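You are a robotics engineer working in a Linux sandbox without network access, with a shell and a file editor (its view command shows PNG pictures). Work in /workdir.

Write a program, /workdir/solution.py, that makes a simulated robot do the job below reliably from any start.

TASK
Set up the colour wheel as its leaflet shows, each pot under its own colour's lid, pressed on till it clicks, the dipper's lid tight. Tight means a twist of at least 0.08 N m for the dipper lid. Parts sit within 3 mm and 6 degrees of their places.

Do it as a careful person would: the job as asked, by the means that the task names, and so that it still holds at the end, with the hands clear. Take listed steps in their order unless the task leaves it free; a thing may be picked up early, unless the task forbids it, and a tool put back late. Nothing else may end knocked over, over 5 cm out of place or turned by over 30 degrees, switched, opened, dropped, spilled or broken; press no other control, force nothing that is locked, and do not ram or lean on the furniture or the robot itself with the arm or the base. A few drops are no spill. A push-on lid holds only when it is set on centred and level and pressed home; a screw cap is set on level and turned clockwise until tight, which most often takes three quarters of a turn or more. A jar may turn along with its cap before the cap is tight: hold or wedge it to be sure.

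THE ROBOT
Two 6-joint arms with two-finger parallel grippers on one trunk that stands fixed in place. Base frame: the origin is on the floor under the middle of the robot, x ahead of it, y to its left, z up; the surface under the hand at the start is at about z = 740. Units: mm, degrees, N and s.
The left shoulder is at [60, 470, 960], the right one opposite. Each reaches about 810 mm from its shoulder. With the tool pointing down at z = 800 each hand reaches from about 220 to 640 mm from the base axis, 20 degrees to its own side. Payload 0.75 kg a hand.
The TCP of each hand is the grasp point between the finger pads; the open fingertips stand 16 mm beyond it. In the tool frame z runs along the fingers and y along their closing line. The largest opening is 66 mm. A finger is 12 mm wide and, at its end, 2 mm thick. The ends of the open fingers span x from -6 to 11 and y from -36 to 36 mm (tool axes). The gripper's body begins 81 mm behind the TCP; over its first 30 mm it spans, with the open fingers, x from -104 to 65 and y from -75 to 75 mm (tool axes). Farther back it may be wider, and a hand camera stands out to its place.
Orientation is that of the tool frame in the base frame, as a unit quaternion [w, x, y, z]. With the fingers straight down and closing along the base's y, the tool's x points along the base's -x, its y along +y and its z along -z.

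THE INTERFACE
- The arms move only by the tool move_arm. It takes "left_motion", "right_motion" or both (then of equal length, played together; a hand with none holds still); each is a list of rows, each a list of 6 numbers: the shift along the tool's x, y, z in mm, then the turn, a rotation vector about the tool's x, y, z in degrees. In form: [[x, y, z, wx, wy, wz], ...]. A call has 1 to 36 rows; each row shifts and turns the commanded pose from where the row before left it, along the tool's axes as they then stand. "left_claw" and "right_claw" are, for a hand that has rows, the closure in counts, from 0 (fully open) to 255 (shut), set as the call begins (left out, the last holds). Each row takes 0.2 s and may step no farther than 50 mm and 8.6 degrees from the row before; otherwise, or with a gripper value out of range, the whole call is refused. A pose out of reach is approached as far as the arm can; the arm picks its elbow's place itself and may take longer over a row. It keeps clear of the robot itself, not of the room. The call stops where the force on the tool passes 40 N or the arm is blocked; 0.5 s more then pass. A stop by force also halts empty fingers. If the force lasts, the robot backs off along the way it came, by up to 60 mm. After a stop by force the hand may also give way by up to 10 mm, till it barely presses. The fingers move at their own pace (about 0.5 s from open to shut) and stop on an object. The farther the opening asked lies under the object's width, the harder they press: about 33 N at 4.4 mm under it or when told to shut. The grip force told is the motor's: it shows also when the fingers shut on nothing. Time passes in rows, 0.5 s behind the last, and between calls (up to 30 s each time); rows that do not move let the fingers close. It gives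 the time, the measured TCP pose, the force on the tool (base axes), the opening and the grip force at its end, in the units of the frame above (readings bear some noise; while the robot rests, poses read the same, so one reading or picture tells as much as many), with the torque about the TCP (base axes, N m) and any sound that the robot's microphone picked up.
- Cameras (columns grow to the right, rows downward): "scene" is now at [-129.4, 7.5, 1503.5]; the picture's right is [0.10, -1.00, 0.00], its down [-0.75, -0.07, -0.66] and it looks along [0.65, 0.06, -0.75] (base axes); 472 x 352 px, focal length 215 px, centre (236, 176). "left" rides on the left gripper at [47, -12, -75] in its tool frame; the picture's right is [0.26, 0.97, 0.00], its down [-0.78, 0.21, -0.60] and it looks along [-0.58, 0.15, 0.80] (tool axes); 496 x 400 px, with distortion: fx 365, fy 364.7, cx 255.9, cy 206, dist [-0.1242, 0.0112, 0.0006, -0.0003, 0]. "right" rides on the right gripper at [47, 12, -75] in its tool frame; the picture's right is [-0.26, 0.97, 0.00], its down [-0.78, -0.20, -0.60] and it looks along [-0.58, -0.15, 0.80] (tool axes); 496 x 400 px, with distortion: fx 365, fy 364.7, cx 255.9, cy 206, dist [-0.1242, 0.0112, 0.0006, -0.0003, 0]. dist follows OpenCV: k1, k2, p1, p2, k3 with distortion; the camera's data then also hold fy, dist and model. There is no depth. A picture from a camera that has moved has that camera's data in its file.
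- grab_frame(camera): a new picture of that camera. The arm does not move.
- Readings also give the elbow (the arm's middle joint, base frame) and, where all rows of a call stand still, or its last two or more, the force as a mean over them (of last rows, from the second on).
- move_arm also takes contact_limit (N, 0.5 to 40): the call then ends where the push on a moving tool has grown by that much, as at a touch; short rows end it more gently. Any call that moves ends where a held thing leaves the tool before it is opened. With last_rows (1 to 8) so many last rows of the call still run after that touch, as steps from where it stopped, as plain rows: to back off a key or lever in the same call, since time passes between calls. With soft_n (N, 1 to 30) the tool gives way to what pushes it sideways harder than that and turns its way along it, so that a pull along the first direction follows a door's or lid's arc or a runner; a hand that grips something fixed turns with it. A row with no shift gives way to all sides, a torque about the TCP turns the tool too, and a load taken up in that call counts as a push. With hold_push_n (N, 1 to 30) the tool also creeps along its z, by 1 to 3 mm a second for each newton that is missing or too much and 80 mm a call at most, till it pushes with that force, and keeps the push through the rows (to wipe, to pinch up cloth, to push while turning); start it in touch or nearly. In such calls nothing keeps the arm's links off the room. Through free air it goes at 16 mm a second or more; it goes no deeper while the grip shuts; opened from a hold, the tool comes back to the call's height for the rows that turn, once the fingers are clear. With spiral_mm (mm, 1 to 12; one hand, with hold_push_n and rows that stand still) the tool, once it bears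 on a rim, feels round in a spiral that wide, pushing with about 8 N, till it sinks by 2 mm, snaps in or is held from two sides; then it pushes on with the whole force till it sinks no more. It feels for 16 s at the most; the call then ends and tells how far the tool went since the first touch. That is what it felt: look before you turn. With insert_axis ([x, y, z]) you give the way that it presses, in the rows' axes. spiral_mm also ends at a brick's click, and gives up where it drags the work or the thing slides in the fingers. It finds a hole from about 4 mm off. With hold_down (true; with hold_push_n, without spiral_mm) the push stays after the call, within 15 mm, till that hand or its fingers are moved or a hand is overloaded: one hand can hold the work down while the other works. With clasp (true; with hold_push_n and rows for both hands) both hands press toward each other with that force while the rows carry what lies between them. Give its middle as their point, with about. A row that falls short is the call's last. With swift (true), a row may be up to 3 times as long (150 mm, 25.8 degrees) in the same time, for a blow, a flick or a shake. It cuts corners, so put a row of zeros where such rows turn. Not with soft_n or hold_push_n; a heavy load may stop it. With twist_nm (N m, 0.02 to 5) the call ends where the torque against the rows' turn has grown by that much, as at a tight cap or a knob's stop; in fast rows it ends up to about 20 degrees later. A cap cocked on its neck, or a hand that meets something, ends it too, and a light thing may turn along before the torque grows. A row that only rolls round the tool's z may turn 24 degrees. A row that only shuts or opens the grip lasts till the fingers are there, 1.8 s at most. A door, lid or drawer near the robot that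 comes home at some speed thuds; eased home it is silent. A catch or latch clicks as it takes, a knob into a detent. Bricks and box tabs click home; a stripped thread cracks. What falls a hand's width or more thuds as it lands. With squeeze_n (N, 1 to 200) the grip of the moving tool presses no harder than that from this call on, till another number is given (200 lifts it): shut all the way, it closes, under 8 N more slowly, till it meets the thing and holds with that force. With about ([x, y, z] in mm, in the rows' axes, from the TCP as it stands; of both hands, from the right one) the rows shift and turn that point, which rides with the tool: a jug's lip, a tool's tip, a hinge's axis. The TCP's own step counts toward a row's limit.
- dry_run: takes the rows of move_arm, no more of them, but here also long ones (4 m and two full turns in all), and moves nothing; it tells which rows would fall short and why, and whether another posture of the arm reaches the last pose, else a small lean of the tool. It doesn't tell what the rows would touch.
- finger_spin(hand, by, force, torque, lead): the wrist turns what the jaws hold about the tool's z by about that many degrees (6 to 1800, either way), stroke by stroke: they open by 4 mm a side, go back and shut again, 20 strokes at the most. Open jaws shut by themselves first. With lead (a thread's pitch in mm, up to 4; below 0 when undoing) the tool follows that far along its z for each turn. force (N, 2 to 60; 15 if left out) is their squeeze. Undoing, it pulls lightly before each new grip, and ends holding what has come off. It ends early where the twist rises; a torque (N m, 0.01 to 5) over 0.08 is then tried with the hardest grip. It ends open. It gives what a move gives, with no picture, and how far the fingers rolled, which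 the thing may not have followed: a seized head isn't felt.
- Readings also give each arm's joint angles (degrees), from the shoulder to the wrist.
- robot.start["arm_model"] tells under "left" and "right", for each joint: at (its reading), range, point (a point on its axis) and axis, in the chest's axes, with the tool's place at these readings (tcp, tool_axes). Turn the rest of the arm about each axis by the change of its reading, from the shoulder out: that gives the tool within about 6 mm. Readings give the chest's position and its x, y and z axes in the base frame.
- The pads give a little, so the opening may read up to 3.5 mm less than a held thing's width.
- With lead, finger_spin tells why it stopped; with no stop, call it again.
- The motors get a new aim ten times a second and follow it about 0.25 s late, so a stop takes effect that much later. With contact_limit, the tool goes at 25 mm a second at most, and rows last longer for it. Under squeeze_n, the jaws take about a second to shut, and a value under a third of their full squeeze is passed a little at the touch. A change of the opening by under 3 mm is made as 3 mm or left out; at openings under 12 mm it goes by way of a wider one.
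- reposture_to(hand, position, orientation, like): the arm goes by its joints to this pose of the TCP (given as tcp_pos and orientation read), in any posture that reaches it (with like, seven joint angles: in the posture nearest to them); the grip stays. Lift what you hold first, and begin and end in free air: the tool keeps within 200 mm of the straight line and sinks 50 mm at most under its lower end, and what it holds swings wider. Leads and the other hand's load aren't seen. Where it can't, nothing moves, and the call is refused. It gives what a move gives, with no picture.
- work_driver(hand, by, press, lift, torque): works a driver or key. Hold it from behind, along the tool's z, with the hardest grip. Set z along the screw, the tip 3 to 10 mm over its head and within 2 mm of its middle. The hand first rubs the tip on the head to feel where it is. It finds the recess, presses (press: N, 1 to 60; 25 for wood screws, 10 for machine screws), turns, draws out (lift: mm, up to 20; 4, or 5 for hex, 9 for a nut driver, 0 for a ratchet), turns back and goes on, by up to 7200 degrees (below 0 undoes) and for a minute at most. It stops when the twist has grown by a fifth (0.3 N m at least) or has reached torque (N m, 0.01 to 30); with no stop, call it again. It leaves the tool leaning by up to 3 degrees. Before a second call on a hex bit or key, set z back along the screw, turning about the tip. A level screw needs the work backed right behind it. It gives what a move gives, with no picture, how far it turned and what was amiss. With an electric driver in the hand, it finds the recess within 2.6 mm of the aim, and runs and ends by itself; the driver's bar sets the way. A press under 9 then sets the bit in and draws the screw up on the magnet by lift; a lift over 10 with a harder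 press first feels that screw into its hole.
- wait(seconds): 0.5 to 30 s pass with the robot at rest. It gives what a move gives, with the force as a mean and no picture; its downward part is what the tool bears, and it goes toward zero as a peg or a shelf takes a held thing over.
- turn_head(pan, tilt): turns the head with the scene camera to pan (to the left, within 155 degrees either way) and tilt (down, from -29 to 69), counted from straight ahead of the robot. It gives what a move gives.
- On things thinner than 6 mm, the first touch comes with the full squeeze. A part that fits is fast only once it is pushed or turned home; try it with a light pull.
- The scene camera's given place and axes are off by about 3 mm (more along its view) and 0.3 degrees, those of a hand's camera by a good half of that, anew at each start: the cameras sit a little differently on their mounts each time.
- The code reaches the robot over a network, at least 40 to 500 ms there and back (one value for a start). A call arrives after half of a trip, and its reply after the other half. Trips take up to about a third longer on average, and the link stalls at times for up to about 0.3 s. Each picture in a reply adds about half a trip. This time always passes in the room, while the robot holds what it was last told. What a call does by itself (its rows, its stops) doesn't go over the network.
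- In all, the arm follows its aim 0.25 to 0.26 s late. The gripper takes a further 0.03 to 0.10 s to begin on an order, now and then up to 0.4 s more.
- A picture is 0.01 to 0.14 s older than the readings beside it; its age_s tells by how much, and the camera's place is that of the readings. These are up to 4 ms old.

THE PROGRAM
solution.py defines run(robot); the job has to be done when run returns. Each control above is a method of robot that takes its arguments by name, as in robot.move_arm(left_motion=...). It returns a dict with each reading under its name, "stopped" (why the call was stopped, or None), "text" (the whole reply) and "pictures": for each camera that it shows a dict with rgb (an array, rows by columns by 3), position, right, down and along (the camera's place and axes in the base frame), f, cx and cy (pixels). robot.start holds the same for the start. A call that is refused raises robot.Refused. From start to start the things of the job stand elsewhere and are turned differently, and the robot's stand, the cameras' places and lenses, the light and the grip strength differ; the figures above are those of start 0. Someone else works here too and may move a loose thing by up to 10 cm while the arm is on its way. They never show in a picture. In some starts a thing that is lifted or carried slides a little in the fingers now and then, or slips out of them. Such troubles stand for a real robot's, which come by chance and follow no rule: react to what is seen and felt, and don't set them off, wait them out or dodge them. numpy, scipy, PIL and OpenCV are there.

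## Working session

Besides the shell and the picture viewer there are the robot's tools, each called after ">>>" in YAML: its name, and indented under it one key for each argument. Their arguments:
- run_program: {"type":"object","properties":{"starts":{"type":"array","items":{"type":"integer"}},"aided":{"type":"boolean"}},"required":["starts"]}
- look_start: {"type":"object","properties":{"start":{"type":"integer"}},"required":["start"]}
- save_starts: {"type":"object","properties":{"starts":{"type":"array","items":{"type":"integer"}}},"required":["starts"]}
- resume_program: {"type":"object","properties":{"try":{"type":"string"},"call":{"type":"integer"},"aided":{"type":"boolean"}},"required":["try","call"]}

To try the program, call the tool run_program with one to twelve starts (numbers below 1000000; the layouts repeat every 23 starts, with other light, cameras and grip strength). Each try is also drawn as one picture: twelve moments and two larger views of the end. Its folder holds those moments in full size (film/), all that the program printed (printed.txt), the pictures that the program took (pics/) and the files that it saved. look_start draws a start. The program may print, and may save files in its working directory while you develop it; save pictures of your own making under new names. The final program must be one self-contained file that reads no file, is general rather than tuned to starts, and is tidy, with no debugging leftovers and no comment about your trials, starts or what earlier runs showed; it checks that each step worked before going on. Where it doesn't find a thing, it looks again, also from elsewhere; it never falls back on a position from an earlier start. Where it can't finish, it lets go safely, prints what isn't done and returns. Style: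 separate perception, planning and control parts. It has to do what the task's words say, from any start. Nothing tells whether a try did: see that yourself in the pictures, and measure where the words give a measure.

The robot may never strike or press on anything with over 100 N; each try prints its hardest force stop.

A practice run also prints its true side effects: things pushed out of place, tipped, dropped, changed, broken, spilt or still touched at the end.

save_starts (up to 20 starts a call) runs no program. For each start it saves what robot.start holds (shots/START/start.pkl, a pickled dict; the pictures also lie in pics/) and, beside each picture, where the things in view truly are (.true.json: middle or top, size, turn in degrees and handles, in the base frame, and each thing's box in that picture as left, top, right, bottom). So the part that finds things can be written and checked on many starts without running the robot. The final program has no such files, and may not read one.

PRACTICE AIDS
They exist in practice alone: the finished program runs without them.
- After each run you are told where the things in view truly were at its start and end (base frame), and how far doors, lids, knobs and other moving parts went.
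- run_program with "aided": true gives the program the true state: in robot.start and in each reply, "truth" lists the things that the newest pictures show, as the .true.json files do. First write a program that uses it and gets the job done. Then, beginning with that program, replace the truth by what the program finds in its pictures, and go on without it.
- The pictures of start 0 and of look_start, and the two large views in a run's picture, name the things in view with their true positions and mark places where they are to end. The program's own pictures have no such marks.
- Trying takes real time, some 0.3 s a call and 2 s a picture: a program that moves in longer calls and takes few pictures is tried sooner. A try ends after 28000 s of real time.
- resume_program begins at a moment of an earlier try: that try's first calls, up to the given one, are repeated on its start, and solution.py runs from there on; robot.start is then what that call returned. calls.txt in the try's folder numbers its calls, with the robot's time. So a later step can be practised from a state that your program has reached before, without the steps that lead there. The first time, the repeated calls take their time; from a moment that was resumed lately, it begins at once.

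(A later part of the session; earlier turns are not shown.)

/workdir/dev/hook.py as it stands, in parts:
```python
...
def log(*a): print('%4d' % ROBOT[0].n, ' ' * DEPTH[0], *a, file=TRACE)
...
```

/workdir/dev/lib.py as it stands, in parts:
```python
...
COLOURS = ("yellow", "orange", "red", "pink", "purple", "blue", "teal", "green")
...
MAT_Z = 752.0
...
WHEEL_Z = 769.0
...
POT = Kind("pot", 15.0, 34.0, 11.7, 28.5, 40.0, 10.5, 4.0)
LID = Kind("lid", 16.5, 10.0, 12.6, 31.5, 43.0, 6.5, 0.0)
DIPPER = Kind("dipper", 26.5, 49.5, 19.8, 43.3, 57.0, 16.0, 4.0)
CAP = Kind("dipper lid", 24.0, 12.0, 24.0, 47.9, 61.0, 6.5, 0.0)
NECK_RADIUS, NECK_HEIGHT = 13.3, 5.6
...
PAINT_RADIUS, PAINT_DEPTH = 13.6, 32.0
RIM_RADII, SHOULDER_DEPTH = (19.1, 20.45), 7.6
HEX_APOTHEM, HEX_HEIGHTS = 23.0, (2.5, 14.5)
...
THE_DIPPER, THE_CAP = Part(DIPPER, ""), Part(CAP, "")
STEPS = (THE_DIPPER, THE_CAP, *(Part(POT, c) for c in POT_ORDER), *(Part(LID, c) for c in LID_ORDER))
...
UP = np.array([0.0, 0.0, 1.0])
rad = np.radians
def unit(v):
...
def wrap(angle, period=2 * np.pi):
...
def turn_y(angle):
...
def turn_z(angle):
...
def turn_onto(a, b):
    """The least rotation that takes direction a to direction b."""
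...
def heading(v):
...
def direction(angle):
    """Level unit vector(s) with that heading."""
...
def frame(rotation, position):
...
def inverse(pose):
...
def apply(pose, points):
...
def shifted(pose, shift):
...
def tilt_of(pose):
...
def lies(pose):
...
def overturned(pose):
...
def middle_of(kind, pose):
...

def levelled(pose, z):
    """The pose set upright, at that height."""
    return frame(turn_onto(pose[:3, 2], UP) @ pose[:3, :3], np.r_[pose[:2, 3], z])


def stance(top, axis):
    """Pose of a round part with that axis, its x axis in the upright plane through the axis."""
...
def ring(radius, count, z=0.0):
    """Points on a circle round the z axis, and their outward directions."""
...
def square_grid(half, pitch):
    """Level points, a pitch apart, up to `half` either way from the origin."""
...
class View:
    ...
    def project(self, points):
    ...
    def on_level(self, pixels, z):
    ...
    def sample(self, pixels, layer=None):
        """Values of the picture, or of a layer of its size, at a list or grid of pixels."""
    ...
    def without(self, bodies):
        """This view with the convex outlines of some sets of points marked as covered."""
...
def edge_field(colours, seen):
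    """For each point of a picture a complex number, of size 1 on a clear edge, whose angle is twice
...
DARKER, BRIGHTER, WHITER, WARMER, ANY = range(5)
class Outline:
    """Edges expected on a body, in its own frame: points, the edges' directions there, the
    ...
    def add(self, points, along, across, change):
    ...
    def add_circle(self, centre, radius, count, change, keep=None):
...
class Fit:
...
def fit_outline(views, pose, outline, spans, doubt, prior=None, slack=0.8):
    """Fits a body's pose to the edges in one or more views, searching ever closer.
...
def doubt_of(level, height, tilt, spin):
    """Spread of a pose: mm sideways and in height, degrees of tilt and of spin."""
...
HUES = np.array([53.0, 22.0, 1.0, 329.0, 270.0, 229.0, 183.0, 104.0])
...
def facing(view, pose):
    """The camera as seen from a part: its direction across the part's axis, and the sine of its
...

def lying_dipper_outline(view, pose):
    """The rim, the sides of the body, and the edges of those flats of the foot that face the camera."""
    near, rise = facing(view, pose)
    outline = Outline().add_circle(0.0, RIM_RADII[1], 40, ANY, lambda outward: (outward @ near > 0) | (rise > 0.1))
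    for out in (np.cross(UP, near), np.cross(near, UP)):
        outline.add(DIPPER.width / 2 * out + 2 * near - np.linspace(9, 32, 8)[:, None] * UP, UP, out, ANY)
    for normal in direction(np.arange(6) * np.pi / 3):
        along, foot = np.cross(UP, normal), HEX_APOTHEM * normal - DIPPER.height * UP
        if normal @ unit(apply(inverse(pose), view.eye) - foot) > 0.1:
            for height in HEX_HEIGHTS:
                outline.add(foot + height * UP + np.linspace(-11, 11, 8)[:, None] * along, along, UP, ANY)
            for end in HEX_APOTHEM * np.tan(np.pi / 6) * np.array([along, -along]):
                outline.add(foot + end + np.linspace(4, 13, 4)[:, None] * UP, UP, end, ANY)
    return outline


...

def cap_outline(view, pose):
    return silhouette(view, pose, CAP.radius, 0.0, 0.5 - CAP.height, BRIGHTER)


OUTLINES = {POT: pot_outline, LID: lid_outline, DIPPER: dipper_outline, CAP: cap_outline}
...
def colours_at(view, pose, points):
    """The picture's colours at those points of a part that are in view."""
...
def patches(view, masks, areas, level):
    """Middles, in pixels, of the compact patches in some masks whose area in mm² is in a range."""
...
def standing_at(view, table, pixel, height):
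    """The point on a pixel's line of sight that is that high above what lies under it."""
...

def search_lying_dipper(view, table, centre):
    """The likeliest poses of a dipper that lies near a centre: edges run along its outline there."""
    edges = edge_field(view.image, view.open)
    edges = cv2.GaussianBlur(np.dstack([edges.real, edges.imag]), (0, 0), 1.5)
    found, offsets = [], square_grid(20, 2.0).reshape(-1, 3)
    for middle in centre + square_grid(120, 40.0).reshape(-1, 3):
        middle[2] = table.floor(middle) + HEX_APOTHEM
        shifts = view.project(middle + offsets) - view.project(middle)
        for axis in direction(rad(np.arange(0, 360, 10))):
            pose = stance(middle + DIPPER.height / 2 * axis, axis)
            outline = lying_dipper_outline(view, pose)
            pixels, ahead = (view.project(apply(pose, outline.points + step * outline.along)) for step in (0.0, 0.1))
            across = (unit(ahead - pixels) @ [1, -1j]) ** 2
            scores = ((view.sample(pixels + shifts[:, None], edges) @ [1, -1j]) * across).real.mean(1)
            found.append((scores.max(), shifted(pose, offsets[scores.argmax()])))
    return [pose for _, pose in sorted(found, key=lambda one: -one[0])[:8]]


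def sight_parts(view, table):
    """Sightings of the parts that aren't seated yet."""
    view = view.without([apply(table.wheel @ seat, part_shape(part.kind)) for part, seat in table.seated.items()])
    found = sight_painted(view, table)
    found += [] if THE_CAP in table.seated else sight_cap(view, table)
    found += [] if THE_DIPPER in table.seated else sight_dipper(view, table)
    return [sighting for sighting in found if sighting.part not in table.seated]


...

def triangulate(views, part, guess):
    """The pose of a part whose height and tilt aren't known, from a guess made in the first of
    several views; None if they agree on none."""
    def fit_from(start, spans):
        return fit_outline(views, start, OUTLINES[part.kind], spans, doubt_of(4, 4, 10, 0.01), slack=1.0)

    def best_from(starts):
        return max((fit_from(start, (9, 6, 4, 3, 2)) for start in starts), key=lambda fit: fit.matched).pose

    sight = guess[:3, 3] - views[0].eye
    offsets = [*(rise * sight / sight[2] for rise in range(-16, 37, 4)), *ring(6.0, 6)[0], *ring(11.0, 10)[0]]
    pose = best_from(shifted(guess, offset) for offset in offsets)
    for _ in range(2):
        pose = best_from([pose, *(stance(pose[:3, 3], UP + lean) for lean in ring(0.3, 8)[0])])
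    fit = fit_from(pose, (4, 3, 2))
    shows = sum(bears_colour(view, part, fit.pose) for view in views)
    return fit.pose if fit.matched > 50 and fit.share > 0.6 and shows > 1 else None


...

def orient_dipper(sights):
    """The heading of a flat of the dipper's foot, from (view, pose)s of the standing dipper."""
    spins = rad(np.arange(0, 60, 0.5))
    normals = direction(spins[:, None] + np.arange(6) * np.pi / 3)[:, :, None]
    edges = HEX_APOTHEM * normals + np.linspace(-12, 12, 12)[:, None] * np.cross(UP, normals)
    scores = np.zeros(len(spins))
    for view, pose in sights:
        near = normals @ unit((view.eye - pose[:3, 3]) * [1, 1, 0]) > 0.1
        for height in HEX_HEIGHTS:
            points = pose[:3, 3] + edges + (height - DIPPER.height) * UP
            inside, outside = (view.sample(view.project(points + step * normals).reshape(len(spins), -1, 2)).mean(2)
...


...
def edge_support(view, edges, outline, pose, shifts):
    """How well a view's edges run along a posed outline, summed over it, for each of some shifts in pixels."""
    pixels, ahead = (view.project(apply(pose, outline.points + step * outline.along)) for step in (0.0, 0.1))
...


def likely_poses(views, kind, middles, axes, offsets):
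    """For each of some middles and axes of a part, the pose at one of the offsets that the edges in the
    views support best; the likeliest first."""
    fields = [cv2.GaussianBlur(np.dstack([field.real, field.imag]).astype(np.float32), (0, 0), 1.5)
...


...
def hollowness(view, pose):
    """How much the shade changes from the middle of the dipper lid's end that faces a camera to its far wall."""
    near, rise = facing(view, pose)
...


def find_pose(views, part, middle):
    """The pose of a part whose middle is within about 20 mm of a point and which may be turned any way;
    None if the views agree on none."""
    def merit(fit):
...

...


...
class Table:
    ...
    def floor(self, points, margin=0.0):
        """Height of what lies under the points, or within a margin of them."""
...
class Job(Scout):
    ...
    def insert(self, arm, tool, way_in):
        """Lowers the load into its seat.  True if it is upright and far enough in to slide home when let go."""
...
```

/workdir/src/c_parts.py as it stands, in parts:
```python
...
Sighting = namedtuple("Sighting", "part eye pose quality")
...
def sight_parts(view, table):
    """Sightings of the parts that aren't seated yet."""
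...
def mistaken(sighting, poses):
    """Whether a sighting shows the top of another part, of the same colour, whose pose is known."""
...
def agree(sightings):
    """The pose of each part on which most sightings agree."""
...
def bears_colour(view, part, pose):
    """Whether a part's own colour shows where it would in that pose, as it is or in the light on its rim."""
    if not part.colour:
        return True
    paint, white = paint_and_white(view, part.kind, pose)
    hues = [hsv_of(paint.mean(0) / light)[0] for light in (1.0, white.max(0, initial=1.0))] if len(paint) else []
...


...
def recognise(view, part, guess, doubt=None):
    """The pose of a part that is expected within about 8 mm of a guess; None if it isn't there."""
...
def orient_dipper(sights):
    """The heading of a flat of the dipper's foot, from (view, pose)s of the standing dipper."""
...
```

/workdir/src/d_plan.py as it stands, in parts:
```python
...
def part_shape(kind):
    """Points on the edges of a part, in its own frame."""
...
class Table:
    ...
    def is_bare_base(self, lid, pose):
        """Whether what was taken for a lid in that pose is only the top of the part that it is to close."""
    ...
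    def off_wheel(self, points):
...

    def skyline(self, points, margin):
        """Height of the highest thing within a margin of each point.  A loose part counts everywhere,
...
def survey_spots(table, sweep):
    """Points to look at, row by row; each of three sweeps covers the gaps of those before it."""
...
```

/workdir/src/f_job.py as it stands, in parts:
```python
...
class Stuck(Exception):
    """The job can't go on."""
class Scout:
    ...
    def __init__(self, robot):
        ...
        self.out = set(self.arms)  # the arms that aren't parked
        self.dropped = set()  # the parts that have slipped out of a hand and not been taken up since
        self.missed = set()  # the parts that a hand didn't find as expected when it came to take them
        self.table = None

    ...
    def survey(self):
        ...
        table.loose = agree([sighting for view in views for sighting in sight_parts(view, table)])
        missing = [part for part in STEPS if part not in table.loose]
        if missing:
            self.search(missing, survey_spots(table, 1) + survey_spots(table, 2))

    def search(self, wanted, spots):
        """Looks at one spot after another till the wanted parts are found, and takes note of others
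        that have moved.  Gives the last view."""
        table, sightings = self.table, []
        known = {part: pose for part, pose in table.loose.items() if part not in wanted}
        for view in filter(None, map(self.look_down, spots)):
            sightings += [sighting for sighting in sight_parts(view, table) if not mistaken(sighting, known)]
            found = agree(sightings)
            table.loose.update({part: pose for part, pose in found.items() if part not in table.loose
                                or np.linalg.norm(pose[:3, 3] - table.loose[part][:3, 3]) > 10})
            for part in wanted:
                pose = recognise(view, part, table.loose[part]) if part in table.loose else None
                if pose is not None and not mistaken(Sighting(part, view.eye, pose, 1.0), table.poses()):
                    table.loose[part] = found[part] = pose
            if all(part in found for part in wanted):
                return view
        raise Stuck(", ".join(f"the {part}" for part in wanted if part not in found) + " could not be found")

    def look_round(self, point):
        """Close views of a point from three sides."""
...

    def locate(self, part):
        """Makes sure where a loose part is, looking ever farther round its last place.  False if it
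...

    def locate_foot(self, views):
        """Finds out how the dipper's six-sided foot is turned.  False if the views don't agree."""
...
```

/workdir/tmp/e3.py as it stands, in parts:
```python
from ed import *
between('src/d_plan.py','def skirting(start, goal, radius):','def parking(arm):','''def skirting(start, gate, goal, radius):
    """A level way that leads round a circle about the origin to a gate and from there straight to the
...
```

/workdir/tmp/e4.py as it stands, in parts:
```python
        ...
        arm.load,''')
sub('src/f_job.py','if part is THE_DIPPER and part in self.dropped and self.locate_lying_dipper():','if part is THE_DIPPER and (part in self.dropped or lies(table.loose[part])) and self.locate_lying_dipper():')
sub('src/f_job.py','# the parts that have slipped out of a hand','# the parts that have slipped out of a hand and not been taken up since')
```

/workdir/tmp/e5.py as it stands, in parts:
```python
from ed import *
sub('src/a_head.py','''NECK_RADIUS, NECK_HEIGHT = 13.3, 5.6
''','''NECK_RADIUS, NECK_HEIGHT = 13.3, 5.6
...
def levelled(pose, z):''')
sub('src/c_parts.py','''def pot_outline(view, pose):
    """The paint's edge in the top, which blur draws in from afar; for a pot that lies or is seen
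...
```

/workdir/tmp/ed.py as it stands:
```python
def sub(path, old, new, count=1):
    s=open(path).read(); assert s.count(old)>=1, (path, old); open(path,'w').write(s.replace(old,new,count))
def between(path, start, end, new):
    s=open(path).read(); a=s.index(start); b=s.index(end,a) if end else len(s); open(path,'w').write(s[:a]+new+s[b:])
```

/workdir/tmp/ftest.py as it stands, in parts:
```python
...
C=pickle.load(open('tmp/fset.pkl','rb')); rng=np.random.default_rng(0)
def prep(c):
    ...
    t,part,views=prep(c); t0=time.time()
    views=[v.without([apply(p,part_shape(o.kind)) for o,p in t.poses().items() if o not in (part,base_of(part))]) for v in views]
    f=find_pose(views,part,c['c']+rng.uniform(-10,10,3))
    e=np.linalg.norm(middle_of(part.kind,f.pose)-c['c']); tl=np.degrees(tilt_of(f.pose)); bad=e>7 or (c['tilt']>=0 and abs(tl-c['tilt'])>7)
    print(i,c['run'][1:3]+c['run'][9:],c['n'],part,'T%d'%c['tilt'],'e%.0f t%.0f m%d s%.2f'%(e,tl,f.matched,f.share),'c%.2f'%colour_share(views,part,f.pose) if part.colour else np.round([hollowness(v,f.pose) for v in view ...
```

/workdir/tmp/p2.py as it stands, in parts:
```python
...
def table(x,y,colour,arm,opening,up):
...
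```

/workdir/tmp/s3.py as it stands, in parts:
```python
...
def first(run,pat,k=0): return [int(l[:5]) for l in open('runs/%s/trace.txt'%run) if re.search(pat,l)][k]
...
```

View /workdir/tmp/a.png

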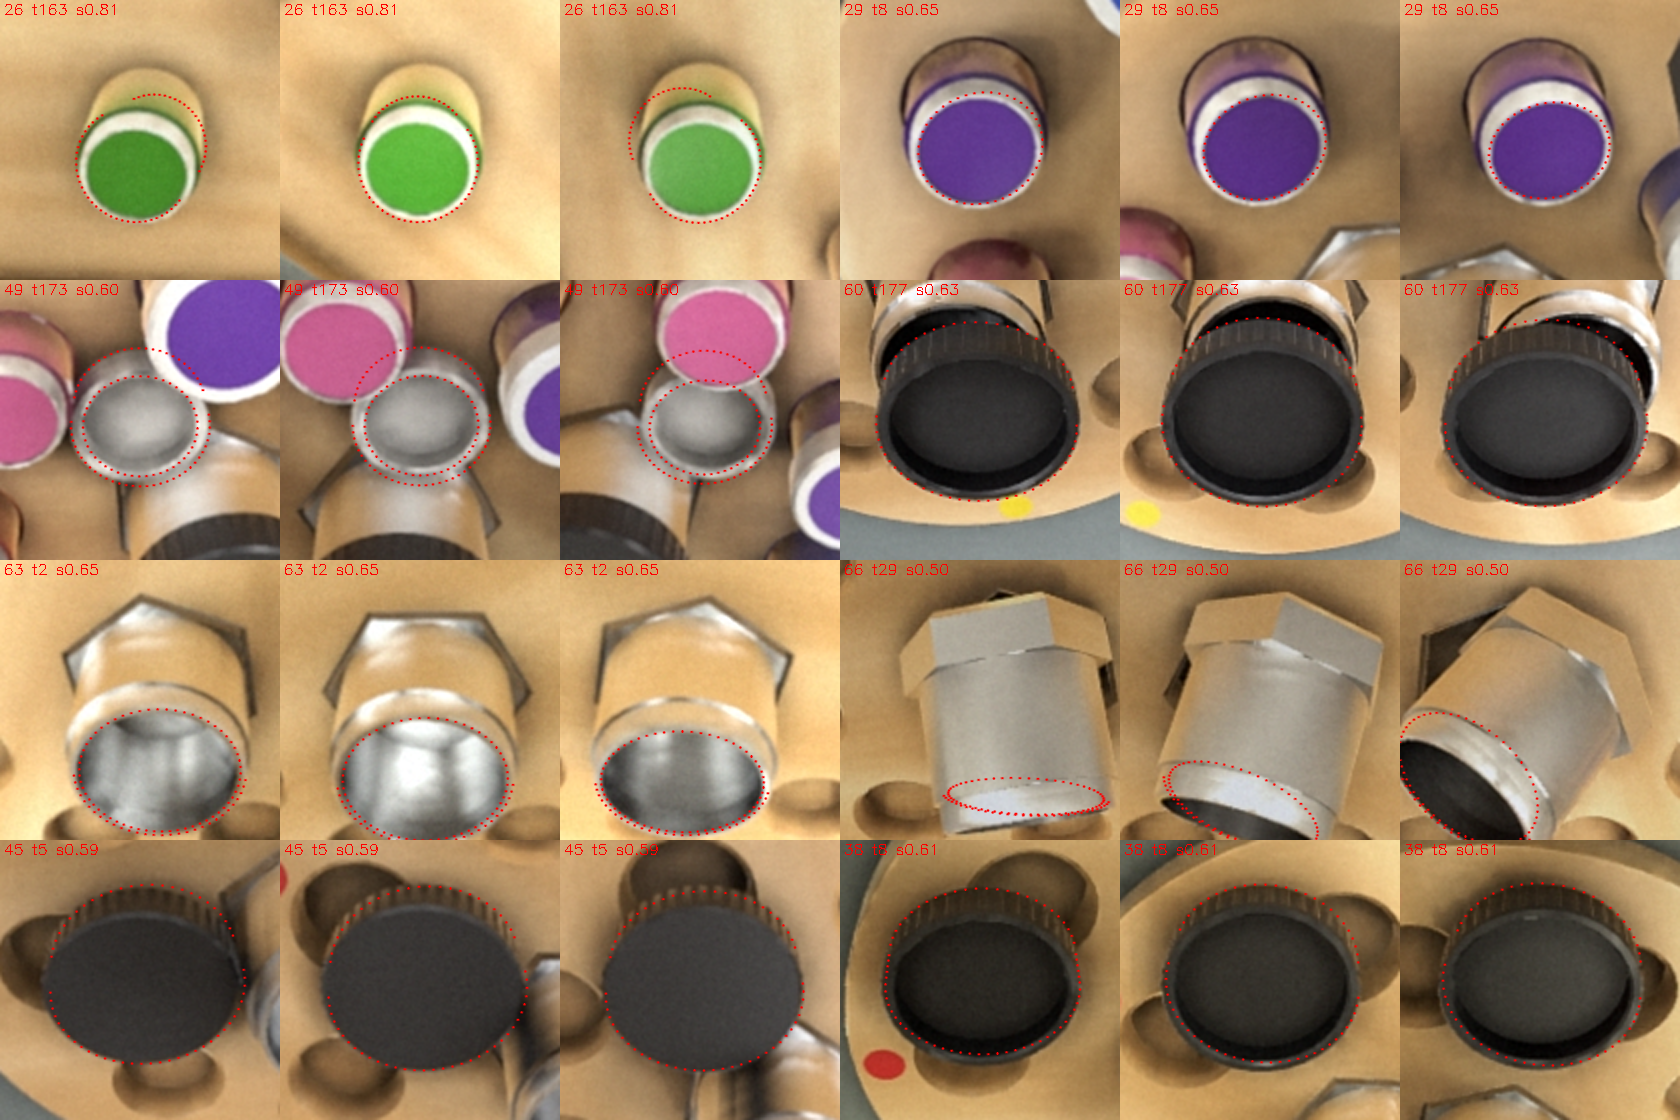

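```bash
cd /workdir && cat > src/c_tumbled.py <<'E'


# ======================================================================================
# Perception: a part that may rest in any way
# ======================================================================================

AXES = np.vstack([UP, -UP, *(np.sin(tilt) * ring(1.0, round(24 * np.sin(tilt)))[0] + np.cos(tilt) * UP
                             for tilt in rad(np.arange(15, 166, 15)))])


def edge_support(view, edges, outline, pose, shifts):
    """How well a view's edges run along a posed outline, summed over it, for each of some shifts in pixels."""
    pixels, ahead = (view.project(apply(pose, outline.points + step * outline.along)) for step in (0.0, 0.1))
    across = (unit(ahead - pixels) @ [1, -1j]) ** 2
    weights = np.c_[across.real, across.imag].ravel().astype(np.float32)
    return view.sample(np.float32(pixels) + np.float32(shifts)[:, None], edges).reshape(len(shifts), -1) @ weights


def likely_poses(views, kind, middles, axes, offsets):
    """For each of some middles and axes of a part, the pose at one of the offsets that the edges in the
    views support best; the likeliest first."""
    fields = [cv2.GaussianBlur(np.dstack([field.real, field.imag]).astype(np.float32), (0, 0), 1.5)
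              for field in (edge_field(view.image, view.open) for view in views)]
    found = []
    for middle in middles:
        shifts = [view.project(middle + offsets) - view.project(middle) for view in views]
        for axis in axes:
            pose = stance(middle + kind.height / 2 * axis, axis)
            outlines = [OUTLINES[kind](view, pose) for view in views]
            support = sum(edge_support(view, edges, outline, pose, shift)
                          for view, edges, outline, shift in zip(views, fields, outlines, shifts))
            found.append((np.max(support) / (sum(len(outline.points) for outline in outlines) + 20),
                          shifted(pose, offsets[np.argmax(support)])))
    return [pose for _, pose in sorted(found, key=lambda one: -one[0])]


def skin(kind):
    """Patches on a pot or a lid: their points, their normals and whether they are coloured or white."""
    def top(radius, coloured):
        return ring(radius, 12)[0], UP, coloured

    def bottom(radius, coloured):
        return ring(radius, 12, -min(kind.height, PAINT_DEPTH))[0], -UP, coloured

    return {LID: (top(4, True), top(9, True), top(14.5, False), (*ring(LID.radius, 24, -5.0), False),
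                  bottom(4, False), bottom(9, False), bottom(15, False)),
            POT: (top(4, True), top(8, True), (*ring(NECK_RADIUS, 36, -3.0), False),
                  (*ring(PAINT_RADIUS, 24, -10.0), True), (*ring(PAINT_RADIUS, 24, -19.0), True),
                  bottom(7, True), bottom(12.5, True)),
            CAP: (top(8, True), top(20, True), bottom(8, True), bottom(20, True))}[kind]


def like_part(part, hsv, strictness=0.0):
    """Which pixels have a part's own colour, judged with a strictness from 0 to 1."""
    hue, saturation, value = np.moveaxis(hsv, -1, 0)
    if part is THE_CAP:
        return value < 120 - 60 * strictness
    return (saturation > 0.25 + 0.4 * strictness) & (np.abs(wrap(hue - HUES[COLOURS.index(part.colour)], 360)) < 25)


def like_white(hsv, strictness=0.0):
    return (hsv[..., 1] < 0.3) & (hsv[..., 2] > 80 + 160 * strictness)


def colour_share(views, part, pose):
    """The share of a part's surface that shows its colour, or white, where it should."""
    if part is THE_DIPPER:
        return 1.0
    right = []
    for view in views:
        eye = apply(inverse(pose), view.eye)
        for points, normals, coloured in skin(part.kind):
            shown = points[(unit(eye - points) * normals).sum(1) > 0.25]
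            for hsv in map(hsv_of, colours_at(view, pose, shown) if len(shown) else ()):
                right.append(like_part(part, hsv) if coloured else like_white(hsv))
    return np.sum(right) / (len(right) + 1)


def hollowness(view, pose):
    """How much the shade changes from the middle of the dipper lid's end that faces a camera to its far wall."""
    near, rise = facing(view, pose)
    far = np.array([turn_z(angle) @ -near for angle in rad(np.arange(-50, 51, 10))])
    shades = [colours_at(view, pose, radius * far - (rise < 0) * CAP.height * UP) for radius in (8.0, 13.0, 18.0, 19.5)]
    return np.ptp([np.log(np.median(shade) + 5) for shade in shades]) if min(map(len, shades)) > 3 else 0.0


def right_way_round(views, pose):
    """The pose of the dipper's lid, whose outline is the same either way up, with its hollow end below its top."""
    rises = [facing(view, pose)[1] for view in views]
    votes = sum(rise * np.sign(0.4 - hollowness(view, pose)) for view, rise in zip(views, rises))
    return pose if votes > 0 else pose @ upside_down(CAP)


def find_pose(views, part, middle):
    """The pose of a part whose middle is within about 20 mm of a point and which may be turned any way;
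    None if the views agree on none."""
    def best_from(starts):
        fits = [fit_outline(views, start, OUTLINES[kind], (8, 5, 3, 2), doubt_of(4, 4, 10, 10), slack=1.2) for start in starts]
        return max(fits, key=lambda fit: fit.matched * fit.share * colour_share(views, part, fit.pose) ** 2)

    kind = part.kind
    offsets = np.vstack([square_grid(21, 3.0).reshape(-1, 3) + rise * UP for rise in range(-18, 25, 3)])
    guesses = likely_poses(views, kind, [middle], AXES[AXES[:, 2] > (-0.1 if kind is DIPPER else -2)], offsets)
    fit = best_from(guess for rank, guess in enumerate(guesses) if rank < 14 or abs(guess[2, 2]) > 0.99)
    sight = unit(sum(middle - view.eye for view in views))
    for _ in range(2):
        top, axis = fit.pose[:3, 3], fit.pose[:3, 2]
        fit = best_from([stance(top + depth * sight, axis) for depth in (0, -4, 4, -8, 8)]
                        + [stance(top, axis + fit.pose[:3, :3] @ lean) for lean in ring(0.3, 6)[0]])
    pose = right_way_round(views, fit.pose) if kind is CAP else fit.pose
    fit.pose = pose
    return fit


def traces_of(view, table, part):
    """Points at which a view shows something that may be a part, turned any way."""
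    if part is THE_DIPPER:
        middles = view.on_level(view.centre, MAT_Z) + square_grid(120, 40.0).reshape(-1, 3)
        middles[:, 2] = table.floor(middles) + HEX_APOTHEM
        poses = likely_poses([view], DIPPER, middles, ring(1.0, 36)[0], square_grid(20, 2.0).reshape(-1, 3))
        return [middle_of(DIPPER, pose) for pose in poses[:8]]
    hsv = cv2.cvtColor(cv2.GaussianBlur(view.image, (0, 0), 0.7), cv2.COLOR_RGB2HSV)
    masks = [like_part(part, hsv, strictness) for strictness in np.linspace(1, 0, 4)]
    masks += [like_white(hsv, strictness) for strictness in np.linspace(1, 0, 9) if part.kind is LID]
    areas = np.array([0.6, 6.0]) * part.kind.radius ** 2
    return [standing_at(view, table, pixel, part.kind.radius) for pixel in patches(view, masks, areas, WHEEL_Z)]
E
python3 - <<'E'
import sys; sys.path.insert(0,'tmp')
from ed import *
sub('src/a_head.py','''def levelled(pose, z):''','''def upside_down(kind):
    """The turn, in a part's frame, that swaps its ends."""
    return frame(turn_y(np.pi), -kind.height * UP)


def levelled(pose, z):''')
between('src/c_parts.py','def lying_dipper_outline','def cap_outline','''def tipped_dipper_outline(view, pose):
    """The rim, the sides of the body and, if it lies, the edges of those flats of the foot that face the camera."""
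    near, rise = facing(view, pose)
    outline = Outline().add_circle(0.0, RIM_RADII[1], 40, ANY, lambda outward: (outward @ near > 0) | (rise > 0.1))
    for out in (np.cross(UP, near), np.cross(near, UP)):
        outline.add(DIPPER.width / 2 * out + 2 * near - np.linspace(9, 32, 8)[:, None] * UP, UP, out, ANY)
    for normal in direction(np.arange(6 if lies(pose) else 0) * np.pi / 3):
        along, foot = np.cross(UP, normal), HEX_APOTHEM * normal - DIPPER.height * UP
        if normal @ unit(apply(inverse(pose), view.eye) - foot) > 0.1:
            for height in HEX_HEIGHTS:
                outline.add(foot + height * UP + np.linspace(-11, 11, 8)[:, None] * along, along, UP, ANY)
            for end in HEX_APOTHEM * np.tan(np.pi / 6) * np.array([along, -along]):
                outline.add(foot + end + np.linspace(4, 13, 4)[:, None] * UP, UP, end, ANY)
    return outline


def dipper_outline(view, pose):
    """The edges of the rim and, from close by, of the shoulder under it."""
    if tilt_of(pose) > rad(27):
        return tipped_dipper_outline(view, pose)
    near, _ = facing(view, pose)
    close = np.linalg.norm(pose[:3, 3] - view.eye) < 110
    return (Outline().add_circle(0.0, RIM_RADII[0], 60, ANY)
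            .add_circle(0.0, RIM_RADII[1], 60, ANY, lambda outward: (outward @ near < 0.0) | close)
            .add_circle(-SHOULDER_DEPTH * UP, DIPPER.width / 2, 60, ANY, lambda outward: (outward @ near > 0.4) & close))


''')
between('src/c_parts.py','def search_lying_dipper','def sight_parts','')
between('src/c_parts.py','def triangulate','def orient_dipper','')
sub('tmp/ftest.py','''    views=[v.without(''','''    if len(sys.argv)>2: views=[v.without(''')
sub('tmp/ftest.py',''' if part.colour else np.round([hollowness(v,f.pose) for v in views],2) if part is THE_CAP else \'\'''','')
sub('tmp/ftest.py','''bad=e>7 or''','''bad=e>11 or''')
E
cat src/*.py > dev/lib.py;  (python3 tmp/ftest.py 0 > tmp/f0.txt 2>&1 & python3 tmp/ftest.py 1 > tmp/f1.txt 2>&1; wait); cat tmp/f0.txt tmp/f1.txt | sort -n | cut -d' ' -f1,4- | paste - - | column -t -s$'\t'
```

```text
bash: column: command not found
```

```bash
cd /workdir && cat tmp/f0.txt tmp/f1.txt | sort -n | cut -d' ' -f1,4- | paste - -
```

```text
0 red pot T9 e3 t9 m144 s1.00 c0.99 5s 	1 orange pot T9 e3 t8 m144 s1.00 c0.99 4s 
2 pink pot T8 e8 t8 m141 s0.98 c0.81 5s 	3 green pot T19 e3 t19 m122 s0.85 c0.76 5s 
4 teal lid T8 e1 t8 m144 s1.00 c0.99 7s 	5 orange pot T7 e4 t7 m144 s1.00 c0.99 5s 
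6 orange pot T17 e4 t17 m144 s1.00 c0.99 4s 	7 yellow pot T90 e8 t85 m96 s0.71 c0.89 5s 
8 pink pot T0 e1 t2 m144 s1.00 c0.87 4s 	9 green pot T90 e2 t90 m110 s0.75 c0.99 5s 
10 pink lid T0 e2 t0 m96 s1.00 c0.99 7s 	11 red pot T0 e5 t2 m95 s0.98 c0.99 5s 
12 orange pot T0 e4 t0 m144 s1.00 c0.99 3s 	13 green pot T0 e4 t0 m116 s1.00 c0.95 5s 
14 red lid T133 e2 t128 m227 s0.78 c0.99 9s 	15 orange lid T0 e2 t2 m96 s1.00 c0.99 9s 
16 yellow lid T33 e2 t30 m110 s0.95 c0.99 8s 	17 dipper T0 e8 t1 m220 s0.81 c1.00 4s 
18 pink pot T90 e5 t93 m146 s0.85 c0.98 6s 	19 blue pot T0 e7 t2 m84 s1.00 c0.99 5s 
20 red lid T180 e8 t178 m193 s0.89 c0.99 10s 	21 yellow lid T0 e8 t2 m96 s1.00 c0.99 7s 
22 pink pot T0 e6 t0 m135 s0.94 c0.88 4s 	23 purple lid T37 e10 t37 m87 s0.91 c0.98 7s 
24 yellow lid T0 e10 t3 m111 s1.00 c0.99 7s 	25 dipper T-1 e0 t0 m209 s0.77 c1.00 4s 
26 green pot T-1 e3 t10 m97 s0.67 c0.89 5s 	27 blue pot T-1 e0 t1 m144 s1.00 c0.99 5s 
28 red pot T-1 e0 t1 m144 s1.00 c0.99 5s 	29 purple lid T-1 e1 t5 m103 s0.72 c0.77 8s 
30 dipper T-1 e6 t19 m216 s0.80 c1.00 3s 	31 dipper T-1 e1 t3 m217 s0.80 c1.00 4s 
32 red pot T-1 e4 t14 m131 s0.91 c0.99 5s 	33 dipper T-1 e0 t1 m219 s0.81 c1.00 4s 
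34 pink pot T-1 e4 t15 m138 s0.96 c0.88 5s 	35 dipper T-1 e0 t0 m209 s0.77 c1.00 5s 
36 pink pot T-1 e0 t0 m144 s1.00 c0.99 5s 	37 dipper T0 e2 t1 m212 s0.79 c1.00 4s 
38 dipper lid T-1 e0 t178 m152 s0.84 c0.99 7s 	39 dipper lid T-1 e0 t179 m164 s0.91 c0.99 6s 
40 dipper lid T-1 e0 t179 m166 s0.92 c0.99 6s 	41 dipper lid T-1 e0 t179 m157 s0.87 c0.99 7s 
42 blue lid T21 e2 t21 m144 s1.00 c0.99 8s 	43 dipper T0 e3 t1 m162 s0.75 c1.00 5s 
44 dipper T0 e2 t0 m191 s0.71 c1.00 4s 	45 dipper lid T-1 e0 t1 m121 s0.67 c0.99 7s 
46 orange pot T16 e3 t15 m127 s0.88 c0.99 5s 	47 purple pot T0 e2 t1 m144 s1.00 c0.80 4s 
48 purple lid T0 e2 t1 m144 s1.00 c0.99 9s 	49 pink lid T180 e3 t180 m229 s0.71 c0.92 7s 
50 dipper T0 e4 t0 m210 s0.78 c1.00 5s 	51 dipper lid T-1 e1 t173 m114 s0.60 c0.99 7s 
52 dipper lid T-1 e0 t179 m162 s0.90 c0.99 8s 	53 dipper lid T-1 e1 t180 m132 s0.73 c0.99 6s 
54 yellow pot T55 e4 t53 m99 s0.54 c0.51 5s 	55 red lid T0 e4 t1 m144 s1.00 c0.99 8s 
56 dipper T20 e1 t20 m212 s0.79 c1.00 4s 	57 dipper T0 e1 t0 m198 s0.73 c1.00 4s 
58 dipper lid T-1 e0 t179 m161 s0.89 c0.99 7s 	59 dipper lid T-1 e0 t179 m154 s0.86 c0.99 6s 
60 dipper lid T-1 e6 t138 m103 s0.57 c0.99 7s 	61 pink pot T50 e1 t50 m178 s0.78 c0.98 5s 
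62 orange lid T180 e1 t176 m287 s0.89 c0.99 7s 	63 dipper T0 e11 t15 m154 s0.57 c1.00 4s BAD
64 blue lid T180 e6 t176 m242 s0.93 c0.99 4s 	65 orange lid T0 e7 t0 m144 s1.00 c0.96 8s 
66 dipper T38 e13 t25 m131 s0.49 c1.00 3s BAD	
```

```bash
cd /workdir && cat > tmp/fd.py <<'E'
from ftest import *
for i in map(int,sys.argv[1:]):
    c=C[i]; t,part,views=prep(c); kind=part.kind
    offsets = np.vstack([square_grid(21, 3.0).reshape(-1, 3) + rise * UP for rise in range(-18, 25, 3)])
    print(i,part,c['c'],[ (v.eye-c['c']).round() for v in views])
    G=likely_poses(views, kind, [c['c']], AXES[AXES[:, 2] > (-0.1 if kind is DIPPER else -2)], offsets)
    for r,g in enumerate(G):
        if r<8 or abs(g[2,2])>.99:
            f=fit_outline(views, g, OUTLINES[kind], (8, 5, 3, 2), doubt_of(4, 4, 10, 10), slack=1.2)
            print(r,middle_of(kind,g)-c['c'],'t%.0f'%np.degrees(tilt_of(g)),'->',middle_of(kind,f.pose)-c['c'],'t%.0f m%d s%.2f c%.2f'%(np.degrees(tilt_of(f.pose)),f.matched,f.share,colour_share(views,part,f.pose)))
E
python3 tmp/fd.py 26 63 54 66
```

```text
26 green pot [351.  -46.6 756.7] [array([-79.,  14., 165.]), array([-61., -42., 165.]), array([-13., -73., 164.])]
0 [0. 0. 0.] t0 -> [-0.36 -0.26  0.16] t1 m112 s0.78 c0.74
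1 [ 3. -3.  3.] t15 -> [-0.1  -0.4   0.21] t1 m113 s0.78 c0.75
2 [0. 6. 0.] t15 -> [-0.38 -0.04  0.07] t1 m110 s0.76 c0.73
3 [3. 3. 0.] t15 -> [-0.07 -0.15  0.09] t0 m112 s0.78 c0.76
4 [6. 6. 3.] t30 -> [2.46 2.76 0.73] t11 m97 s0.67 c0.90
5 [9. 3. 0.] t30 -> [ 5.85  1.32 -0.47] t19 m81 s0.56 c0.85
6 [ 0.  0. -3.] t180 -> [-0.81 -0.84 -1.19] t174 m120 s0.67 c0.35
7 [-3.  3. -3.] t15 -> [-0.56 -0.02  0.01] t2 m111 s0.77 c0.72
63 dipper [510.  10. 782.] [array([-29., 110., 150.]), array([-91.,  60., 147.]), array([-127.,  -17.,  130.])]
0 [ 6. -3. -3.] t0 -> [ 5.67 -2.26 -0.98] t1 m176 s0.65 c1.00
1 [12. -6. -6.] t15 -> [12.31 -8.17 -4.86] t20 m139 s0.51 c1.00
2 [ 6. -6. -3.] t15 -> [ 6.24 -6.44 -1.74] t16 m149 s0.55 c1.00
3 [ 9.  0. -3.] t15 -> [ 9.2  -1.28 -2.7 ] t14 m129 s0.48 c1.00
4 [ 3. -3.  0.] t15 -> [ 3.15 -2.92  0.63] t12 m129 s0.48 c1.00
5 [6. 0. 0.] t15 -> [ 6.15 -1.74 -1.24] t11 m136 s0.50 c1.00
6 [ 6. -3. -3.] t15 -> [ 6.15 -2.59 -1.33] t12 m152 s0.56 c1.00
7 [ 15. -12.  -9.] t30 -> [ 14.09 -12.29  -7.31] t27 m71 s0.42 c1.00
54 yellow pot [577.  54. 779.] [array([-52., 121., 132.]), array([-138.,   79.,  117.]), array([-173.,  -24.,   97.])]
0 [-3.  6. -3.] t120 -> [-2.85  4.49 -1.64] t124 m96 s0.53 c0.30
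1 [-3.  6. -3.] t150 -> [-1.87  5.11 -3.12] t147 m104 s0.46 c0.46
2 [ 0.  3. -6.] t120 -> [-2.82  4.18 -1.63] t126 m102 s0.57 c0.32
3 [-9.  6.  3.] t165 -> [-6.8   5.41  2.23] t162 m81 s0.45 c0.40
4 [-3.  9.  0.] t150 -> [-2.39  8.26 -0.38] t151 m89 s0.49 c0.47
5 [ 6.  3. -6.] t45 -> [ 8.51  2.18 -7.52] t42 m64 s0.38 c0.55
6 [-3.  3.  0.] t60 -> [-3.8   1.68  0.  ] t57 m106 s0.46 c0.51
7 [ 6. -6. -6.] t105 -> [ 6.29 -4.88 -3.91] t105 m55 s0.31 c0.55
30 [-3.  9.  0.] t180 -> [-2.26  7.54  0.24] t175 m93 s0.46 c0.42
88 [-15.  18.   3.] t0 -> [-14.14  17.86   2.51] t2 m36 s0.25 c0.50
66 dipper [507. -42. 790.] [array([-111.,   27.,  134.]), array([-85., -45., 143.]), array([-28., -94., 145.])]
0 [ 9.  6. -3.] t45 -> [ 8.79  5.88 -1.45] t41 m86 s0.58 c1.00
1 [ 6.  6. -3.] t30 -> [ 6.13  5.99 -2.82] t31 m93 s0.55 c1.00
2 [ 9.  6. -6.] t30 -> [ 7.77  6.05 -4.96] t31 m76 s0.45 c1.00
3 [ 6.  6. -3.] t60 -> [ 5.81  6.72 -2.54] t61 m98 s0.33 c1.00
4 [6. 6. 0.] t45 -> [ 6.35  6.   -0.27] t43 m64 s0.43 c1.00
5 [  3.  12. -15.] t45 -> [  2.87  11.68 -13.38] t46 m55 s0.33 c1.00
6 [ 9. 12. -9.] t60 -> [ 9.83 12.38 -9.66] t61 m81 s0.24 c1.00
7 [9. 3. 6.] t60 -> [8.9  3.81 4.79] t59 m49 s0.45 c1.00
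33 [-12.  12.  24.] t0 -> [-12.58  10.36  23.26] t3 m57 s0.21 c1.00
```

```bash
cd /workdir && python3 - <<'E'
import sys; sys.path.insert(0,'tmp')
from ed import *
sub('src/c_tumbled.py','''(unit(eye - points) * normals).sum(1) > 0.25]''','''(unit(eye - points) * normals).sum(1) > 0.5]''')
between('src/c_tumbled.py','    def best_from(starts):','    pose = right_way_round','''    def best_from(starts, spans):
        fits = [fit_outline(views, start, OUTLINES[kind], spans, doubt_of(4, 4, 10, 10), slack=1.2) for start in starts]
        return max(fits, key=lambda fit: fit.matched * fit.share * colour_share(views, part, fit.pose) ** 2)

    kind = part.kind
    offsets = np.vstack([square_grid(21, 3.0).reshape(-1, 3) + rise * UP for rise in range(-18, 25, 3)])
    guesses = likely_poses(views, kind, [middle], AXES[AXES[:, 2] > (-0.1 if kind is DIPPER else -2)], offsets)
    fit = best_from((guess for rank, guess in enumerate(guesses) if rank < 14 or abs(guess[2, 2]) > 0.99), (8, 5, 3, 2))
    sight = unit(sum(middle - view.eye for view in views))
    for spans in ((8, 5, 3, 2), (4, 3, 2)):
        top, axis = fit.pose[:3, 3], fit.pose[:3, 2]
        fit = best_from([*(stance(top + depth * sight, way) for depth in (0, -3, 3) for way in (axis, np.sign(axis[2]) * UP)),
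                         *(stance(top, axis + fit.pose[:3, :3] @ lean) for lean in ring(0.2, 6)[0])], spans)
''')
E
cat src/*.py > dev/lib.py;  (python3 tmp/ftest.py 0 > tmp/f0.txt 2>&1 & python3 tmp/ftest.py 1 > tmp/f1.txt 2>&1; wait); cat tmp/f0.txt tmp/f1.txt | sort -n | cut -d' ' -f1,4- | awk '/BAD/ || /s0\.[0-7]/ || /c0\.[0-8]/' | paste - -
```

```text
2 pink pot T8 e8 t7 m143 s0.99 c0.87 5s 	3 green pot T19 e3 t19 m122 s0.85 c0.83 3s 
7 yellow pot T90 e6 t90 m93 s0.67 c0.90 5s 	9 green pot T90 e2 t91 m108 s0.74 c0.99 4s 
14 red lid T133 e2 t127 m228 s0.78 c0.98 6s 	22 pink pot T0 e6 t0 m135 s0.94 c0.88 5s 
25 dipper T-1 e0 t0 m208 s0.77 c1.00 4s 	26 green pot T-1 e0 t1 m113 s0.78 c0.99 4s 
29 purple lid T-1 e1 t6 m98 s0.68 c0.82 7s 	37 dipper T0 e2 t0 m208 s0.77 c1.00 4s 
43 dipper T0 e3 t1 m163 s0.75 c1.00 6s 	44 dipper T0 e2 t0 m190 s0.70 c1.00 3s 
45 dipper lid T-1 e0 t1 m119 s0.66 c0.99 7s 	49 pink lid T180 e2 t180 m225 s0.69 c0.95 7s 
50 dipper T0 e3 t0 m214 s0.79 c1.00 4s 	51 dipper lid T-1 e3 t169 m108 s0.60 c0.99 7s 
53 dipper lid T-1 e1 t179 m132 s0.73 c0.99 6s 	54 yellow pot T55 e6 t147 m115 s0.56 c0.53 5s BAD
56 dipper T20 e1 t20 m204 s0.76 c1.00 5s 	57 dipper T0 e1 t0 m203 s0.75 c1.00 5s 
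60 dipper lid T-1 e6 t138 m104 s0.58 c0.99 6s 	61 pink pot T50 e1 t50 m177 s0.78 c0.99 4s 
63 dipper T0 e14 t18 m153 s0.57 c1.00 4s BAD	66 dipper T38 e15 t26 m140 s0.52 c1.00 3s BAD
```

```bash
cd /workdir && python3 - <<'E'
import sys; sys.path.insert(0,'tmp')
from ed import *
between('src/c_tumbled.py','    def best_from(starts, spans):','    pose = right_way_round','''    def merit(fit):
        return fit.matched * fit.share * colour_share(views, part, fit.pose) ** 2

    kind, axes, fits = part.kind, AXES, []
    for reach, pitch, spans in ((21, 3.0, (8, 5, 3, 2)), (9, 1.0, (4, 3, 2))):
        offsets = np.vstack([square_grid(reach, pitch).reshape(-1, 3) + rise * UP for rise in np.arange(-reach, reach + 1, pitch)])
        guesses = likely_poses(views, kind, [middle], [axis for axis in axes if kind is not DIPPER or axis[2] > -0.3], offsets)
        fit = max([*fits, *(fit_outline(views, guess, OUTLINES[kind], spans, doubt_of(4, 4, 10, 10), slack=1.2)
                            for rank, guess in enumerate(guesses) if rank < 14 or abs(guess[2, 2]) > 0.99)], key=merit)
        fits, middle = [fit], middle_of(kind, fit.pose)
        axes = [UP, -UP, fit.pose[:3, 2], *unit(ring(0.2, 8, 1.0)[0]) @ fit.pose[:3, :3].T]
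''')
E
cat src/*.py > dev/lib.py;  (python3 tmp/ftest.py 0 > tmp/f0.txt 2>&1 & python3 tmp/ftest.py 1 > tmp/f1.txt 2>&1; wait); cat tmp/f0.txt tmp/f1.txt | sort -n | cut -d' ' -f1,4- | awk '/BAD/ || /s0\.[0-7]/ || /c0\.[0-8]/' | paste - -
```

```text
2 pink pot T8 e9 t7 m143 s0.99 c0.87 6s 	3 green pot T19 e3 t19 m122 s0.85 c0.84 5s 
7 yellow pot T90 e5 t89 m101 s0.75 c0.81 5s 	9 green pot T90 e1 t93 m112 s0.77 c0.99 4s 
22 pink pot T0 e6 t0 m141 s0.98 c0.86 6s 	25 dipper T-1 e0 t0 m208 s0.77 c1.00 6s 
29 purple lid T-1 e3 t6 m106 s0.74 c0.78 7s 	31 dipper T-1 e1 t3 m213 s0.79 c1.00 5s 
37 dipper T0 e2 t0 m208 s0.77 c1.00 5s 	43 dipper T0 e3 t1 m162 s0.75 c1.00 6s 
44 dipper T0 e2 t0 m189 s0.70 c1.00 6s 	45 dipper lid T-1 e0 t1 m117 s0.65 c0.99 7s 
49 pink lid T180 e3 t180 m223 s0.69 c0.96 9s 	50 dipper T0 e3 t0 m207 s0.77 c1.00 7s 
51 dipper lid T-1 e0 t176 m125 s0.69 c0.99 7s 	53 dipper lid T-1 e1 t180 m130 s0.72 c0.99 7s 
54 yellow pot T55 e7 t140 m102 s0.50 c0.59 6s BAD	56 dipper T20 e1 t18 m207 s0.77 c1.00 5s 
57 dipper T0 e1 t0 m202 s0.75 c1.00 5s 	60 dipper lid T-1 e1 t179 m119 s0.66 c0.99 6s 
61 pink pot T50 e2 t51 m174 s0.76 c0.99 6s 	63 dipper T0 e6 t0 m181 s0.67 c1.00 6s 
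66 dipper T38 e10 t40 m97 s0.66 c1.00 3s 	
```

```bash
cd /workdir && python3 - <<'E'
import sys; sys.path.insert(0,'tmp')
from ed import *
between('src/c_tumbled.py','    pose = right_way_round','def traces_of','''    if fit.matched < 50 or fit.share < 0.6 or colour_share(views, part, fit.pose) < 0.72:
        return None
    return right_way_round(views, fit.pose) if kind is CAP else fit.pose


''')
sub('src/c_parts.py','''    if not part.colour:
        return True
    paint, white''','''    if not part.colour or (part.kind is LID and facing(view, pose)[1] < 0.15):
        return True
    paint, white''')
sub('src/d_plan.py','''    def skyline(self, points, margin):''','''    def settled(self, kind, pose):
        """A part's pose, set squarely on what lies under it if it nearly stands or lies so."""
        tilt = tilt_of(pose) - wrap(tilt_of(pose), np.pi / 2)
        square = frame(turn_z(heading(pose[:3, 2])) @ turn_y(tilt), pose[:3, 3])
        gap = apply(square, part_shape(kind))[:, 2].min() - self.floor(middle_of(kind, pose))
        if abs(tilt - tilt_of(pose)) < rad(5) and abs(gap) < 2.8:
            return shifted(square, -gap * UP)
        return stance(pose[:3, 3], pose[:3, 2])

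    def skyline(self, points, margin):''')
sub('src/f_job.py','''        self.dropped = set()  # the parts that have slipped out of a hand and not been taken up since
        self.missed = set()  # the parts that a hand didn't find as expected when it came to take them
''','''        self.unsure = set()  # the loose parts that may have tumbled
''')
between('src/f_job.py','        missing = [part for part in STEPS','    def look_round','''        missing = [part for part in STEPS if part not in table.loose]
        if missing and not any(found for _, found in self.search(missing, survey_spots(table, 1) + survey_spots(table, 2))):
            raise Stuck(", ".join(f"the {part}" for part in missing if part not in table.loose) + " could not be found")

    def search(self, wanted, spots):
        """Looks at one spot after another and takes note of parts that have moved.  Yields each view,
        and whether the wanted parts have been found."""
        table, known, sightings = self.table, self.table.poses(), []
        for view in filter(None, map(self.look_down, spots)):
            sightings += [sighting for sighting in sight_parts(view, table) if not mistaken(sighting, known)]
            found = agree(sightings)
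            table.loose.update({part: pose for part, pose in found.items() if part not in table.loose
                                or np.linalg.norm(pose[:3, 3] - table.loose[part][:3, 3]) > 10})
            for part in wanted:
                pose = recognise(view, part, table.loose[part]) if part in table.loose else None
                if pose is not None and not mistaken(Sighting(part, view.eye, pose, 1.0), table.poses()):
                    table.loose[part] = found[part] = pose
            yield view, all(part in found for part in wanted)

''')
between('src/f_job.py','    def locate(self, part):','    def locate_foot','''    def may_have_tumbled(self, part):
        pose = self.table.loose[part]
        return (part in self.unsure or self.table.off_wheel(pose[:3, 3]) <= part.kind.radius
                or (lies(pose) and part.kind is not POT) or overturned(pose))

    def locate(self, part):
        """Makes sure where a loose part is, looking ever farther round its last place, and closely at
        whatever may be the part."""
        def found_among(points):
            for point in points:
                if all(np.linalg.norm(point - other) > 12 for other in examined):
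                    examined.append(point)
                    if self.examine(part, point):
                        return True
            return False

        table, examined = self.table, []
        place, seat = (middle_of(part.kind, pose) for pose in (table.loose[part], table.seat(part)))
        if self.may_have_tumbled(part) and found_among([place, seat][:1 + (np.linalg.norm(place - seat) < 70)]):
            return
        spots = sorted((spot for sweep in range(3) for spot in survey_spots(table, sweep)),
                       key=lambda spot: np.linalg.norm(spot - place))
        for view, found in self.search([part], [place, *(place + ring(70.0, 4)[0]), *spots]):
            middle = middle_of(part.kind, table.loose[part])
            if found and self.may_have_tumbled(part) and found_among([middle]):
                return
            if found and table.off_wheel(middle) > part.kind.radius and self.locate_foot(part):
                return
            if part in self.unsure and found_among(sorted(traces_of(view, table, part), key=lambda point: np.linalg.norm(point - place))):
                return
        raise Stuck(f"the {part} could not be found")

    def examine(self, part, point):
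        """Looks from several sides for a part that may rest near a point at any height and tilt.
        False if it isn't there."""
        table, views = self.table, self.look_round(point)
        pose = find_pose(views, part, point) if len(views) > 1 else None
        if pose is None or table.is_bare_base(part, pose) or mistaken(Sighting(part, views[0].eye, pose, 1.0), table.loose):
            return False
        table.loose[part] = table.settled(part.kind, pose)
        return tilt_of(pose) > rad(27) or self.locate_foot(part, views)

''')
between('src/f_job.py','    def locate_foot',None,'''    def locate_foot(self, part, views=None):
        """Finds out how the dipper's six-sided foot is turned.  False if the views don't agree."""
        if part is not THE_DIPPER:
            return True
        pose = self.table.loose[part]
        sights = [(view, seen) for view in views or self.look_round(pose[:3, 3] - DIPPER.height / 1.5 * UP)
                  if (seen := recognise(view, part, pose)) is not None]
        if len(sights) < 2 or np.ptp([seen[:3, 3] for _, seen in sights], axis=0).max() > 5:
            return False
        pose = sights[-1][1]
        self.table.loose[part] = frame(turn_onto(UP, pose[:3, 2]) @ turn_z(orient_dipper(sights)), pose[:3, 3])
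        return True
''')
E
grep -n "dropped\|missed\|locate" src/g_work.py; sed -n '/^def plan_lying_move/,/^def shut_in/p' src/d_plan.py | head -5
```

```text
76:        if not self.locate(part):
91:            self.dropped.add(part)
107:            self.missed.add(part)
109:        self.missed.discard(part)
118:        self.dropped.discard(part)
245:            if not (self.locate(part) and sits(table.loose[part], table.seat(part)) and self.travel(arm, post)):
def plan_lying_move(arms, table, part):
    """A move that lays a lying part down again where a hand can slant onto its top to stand it up."""
    def slanting(pose):
        return min(efforts(arm, table, part, pose, [1]).min() for arm in arms)
```

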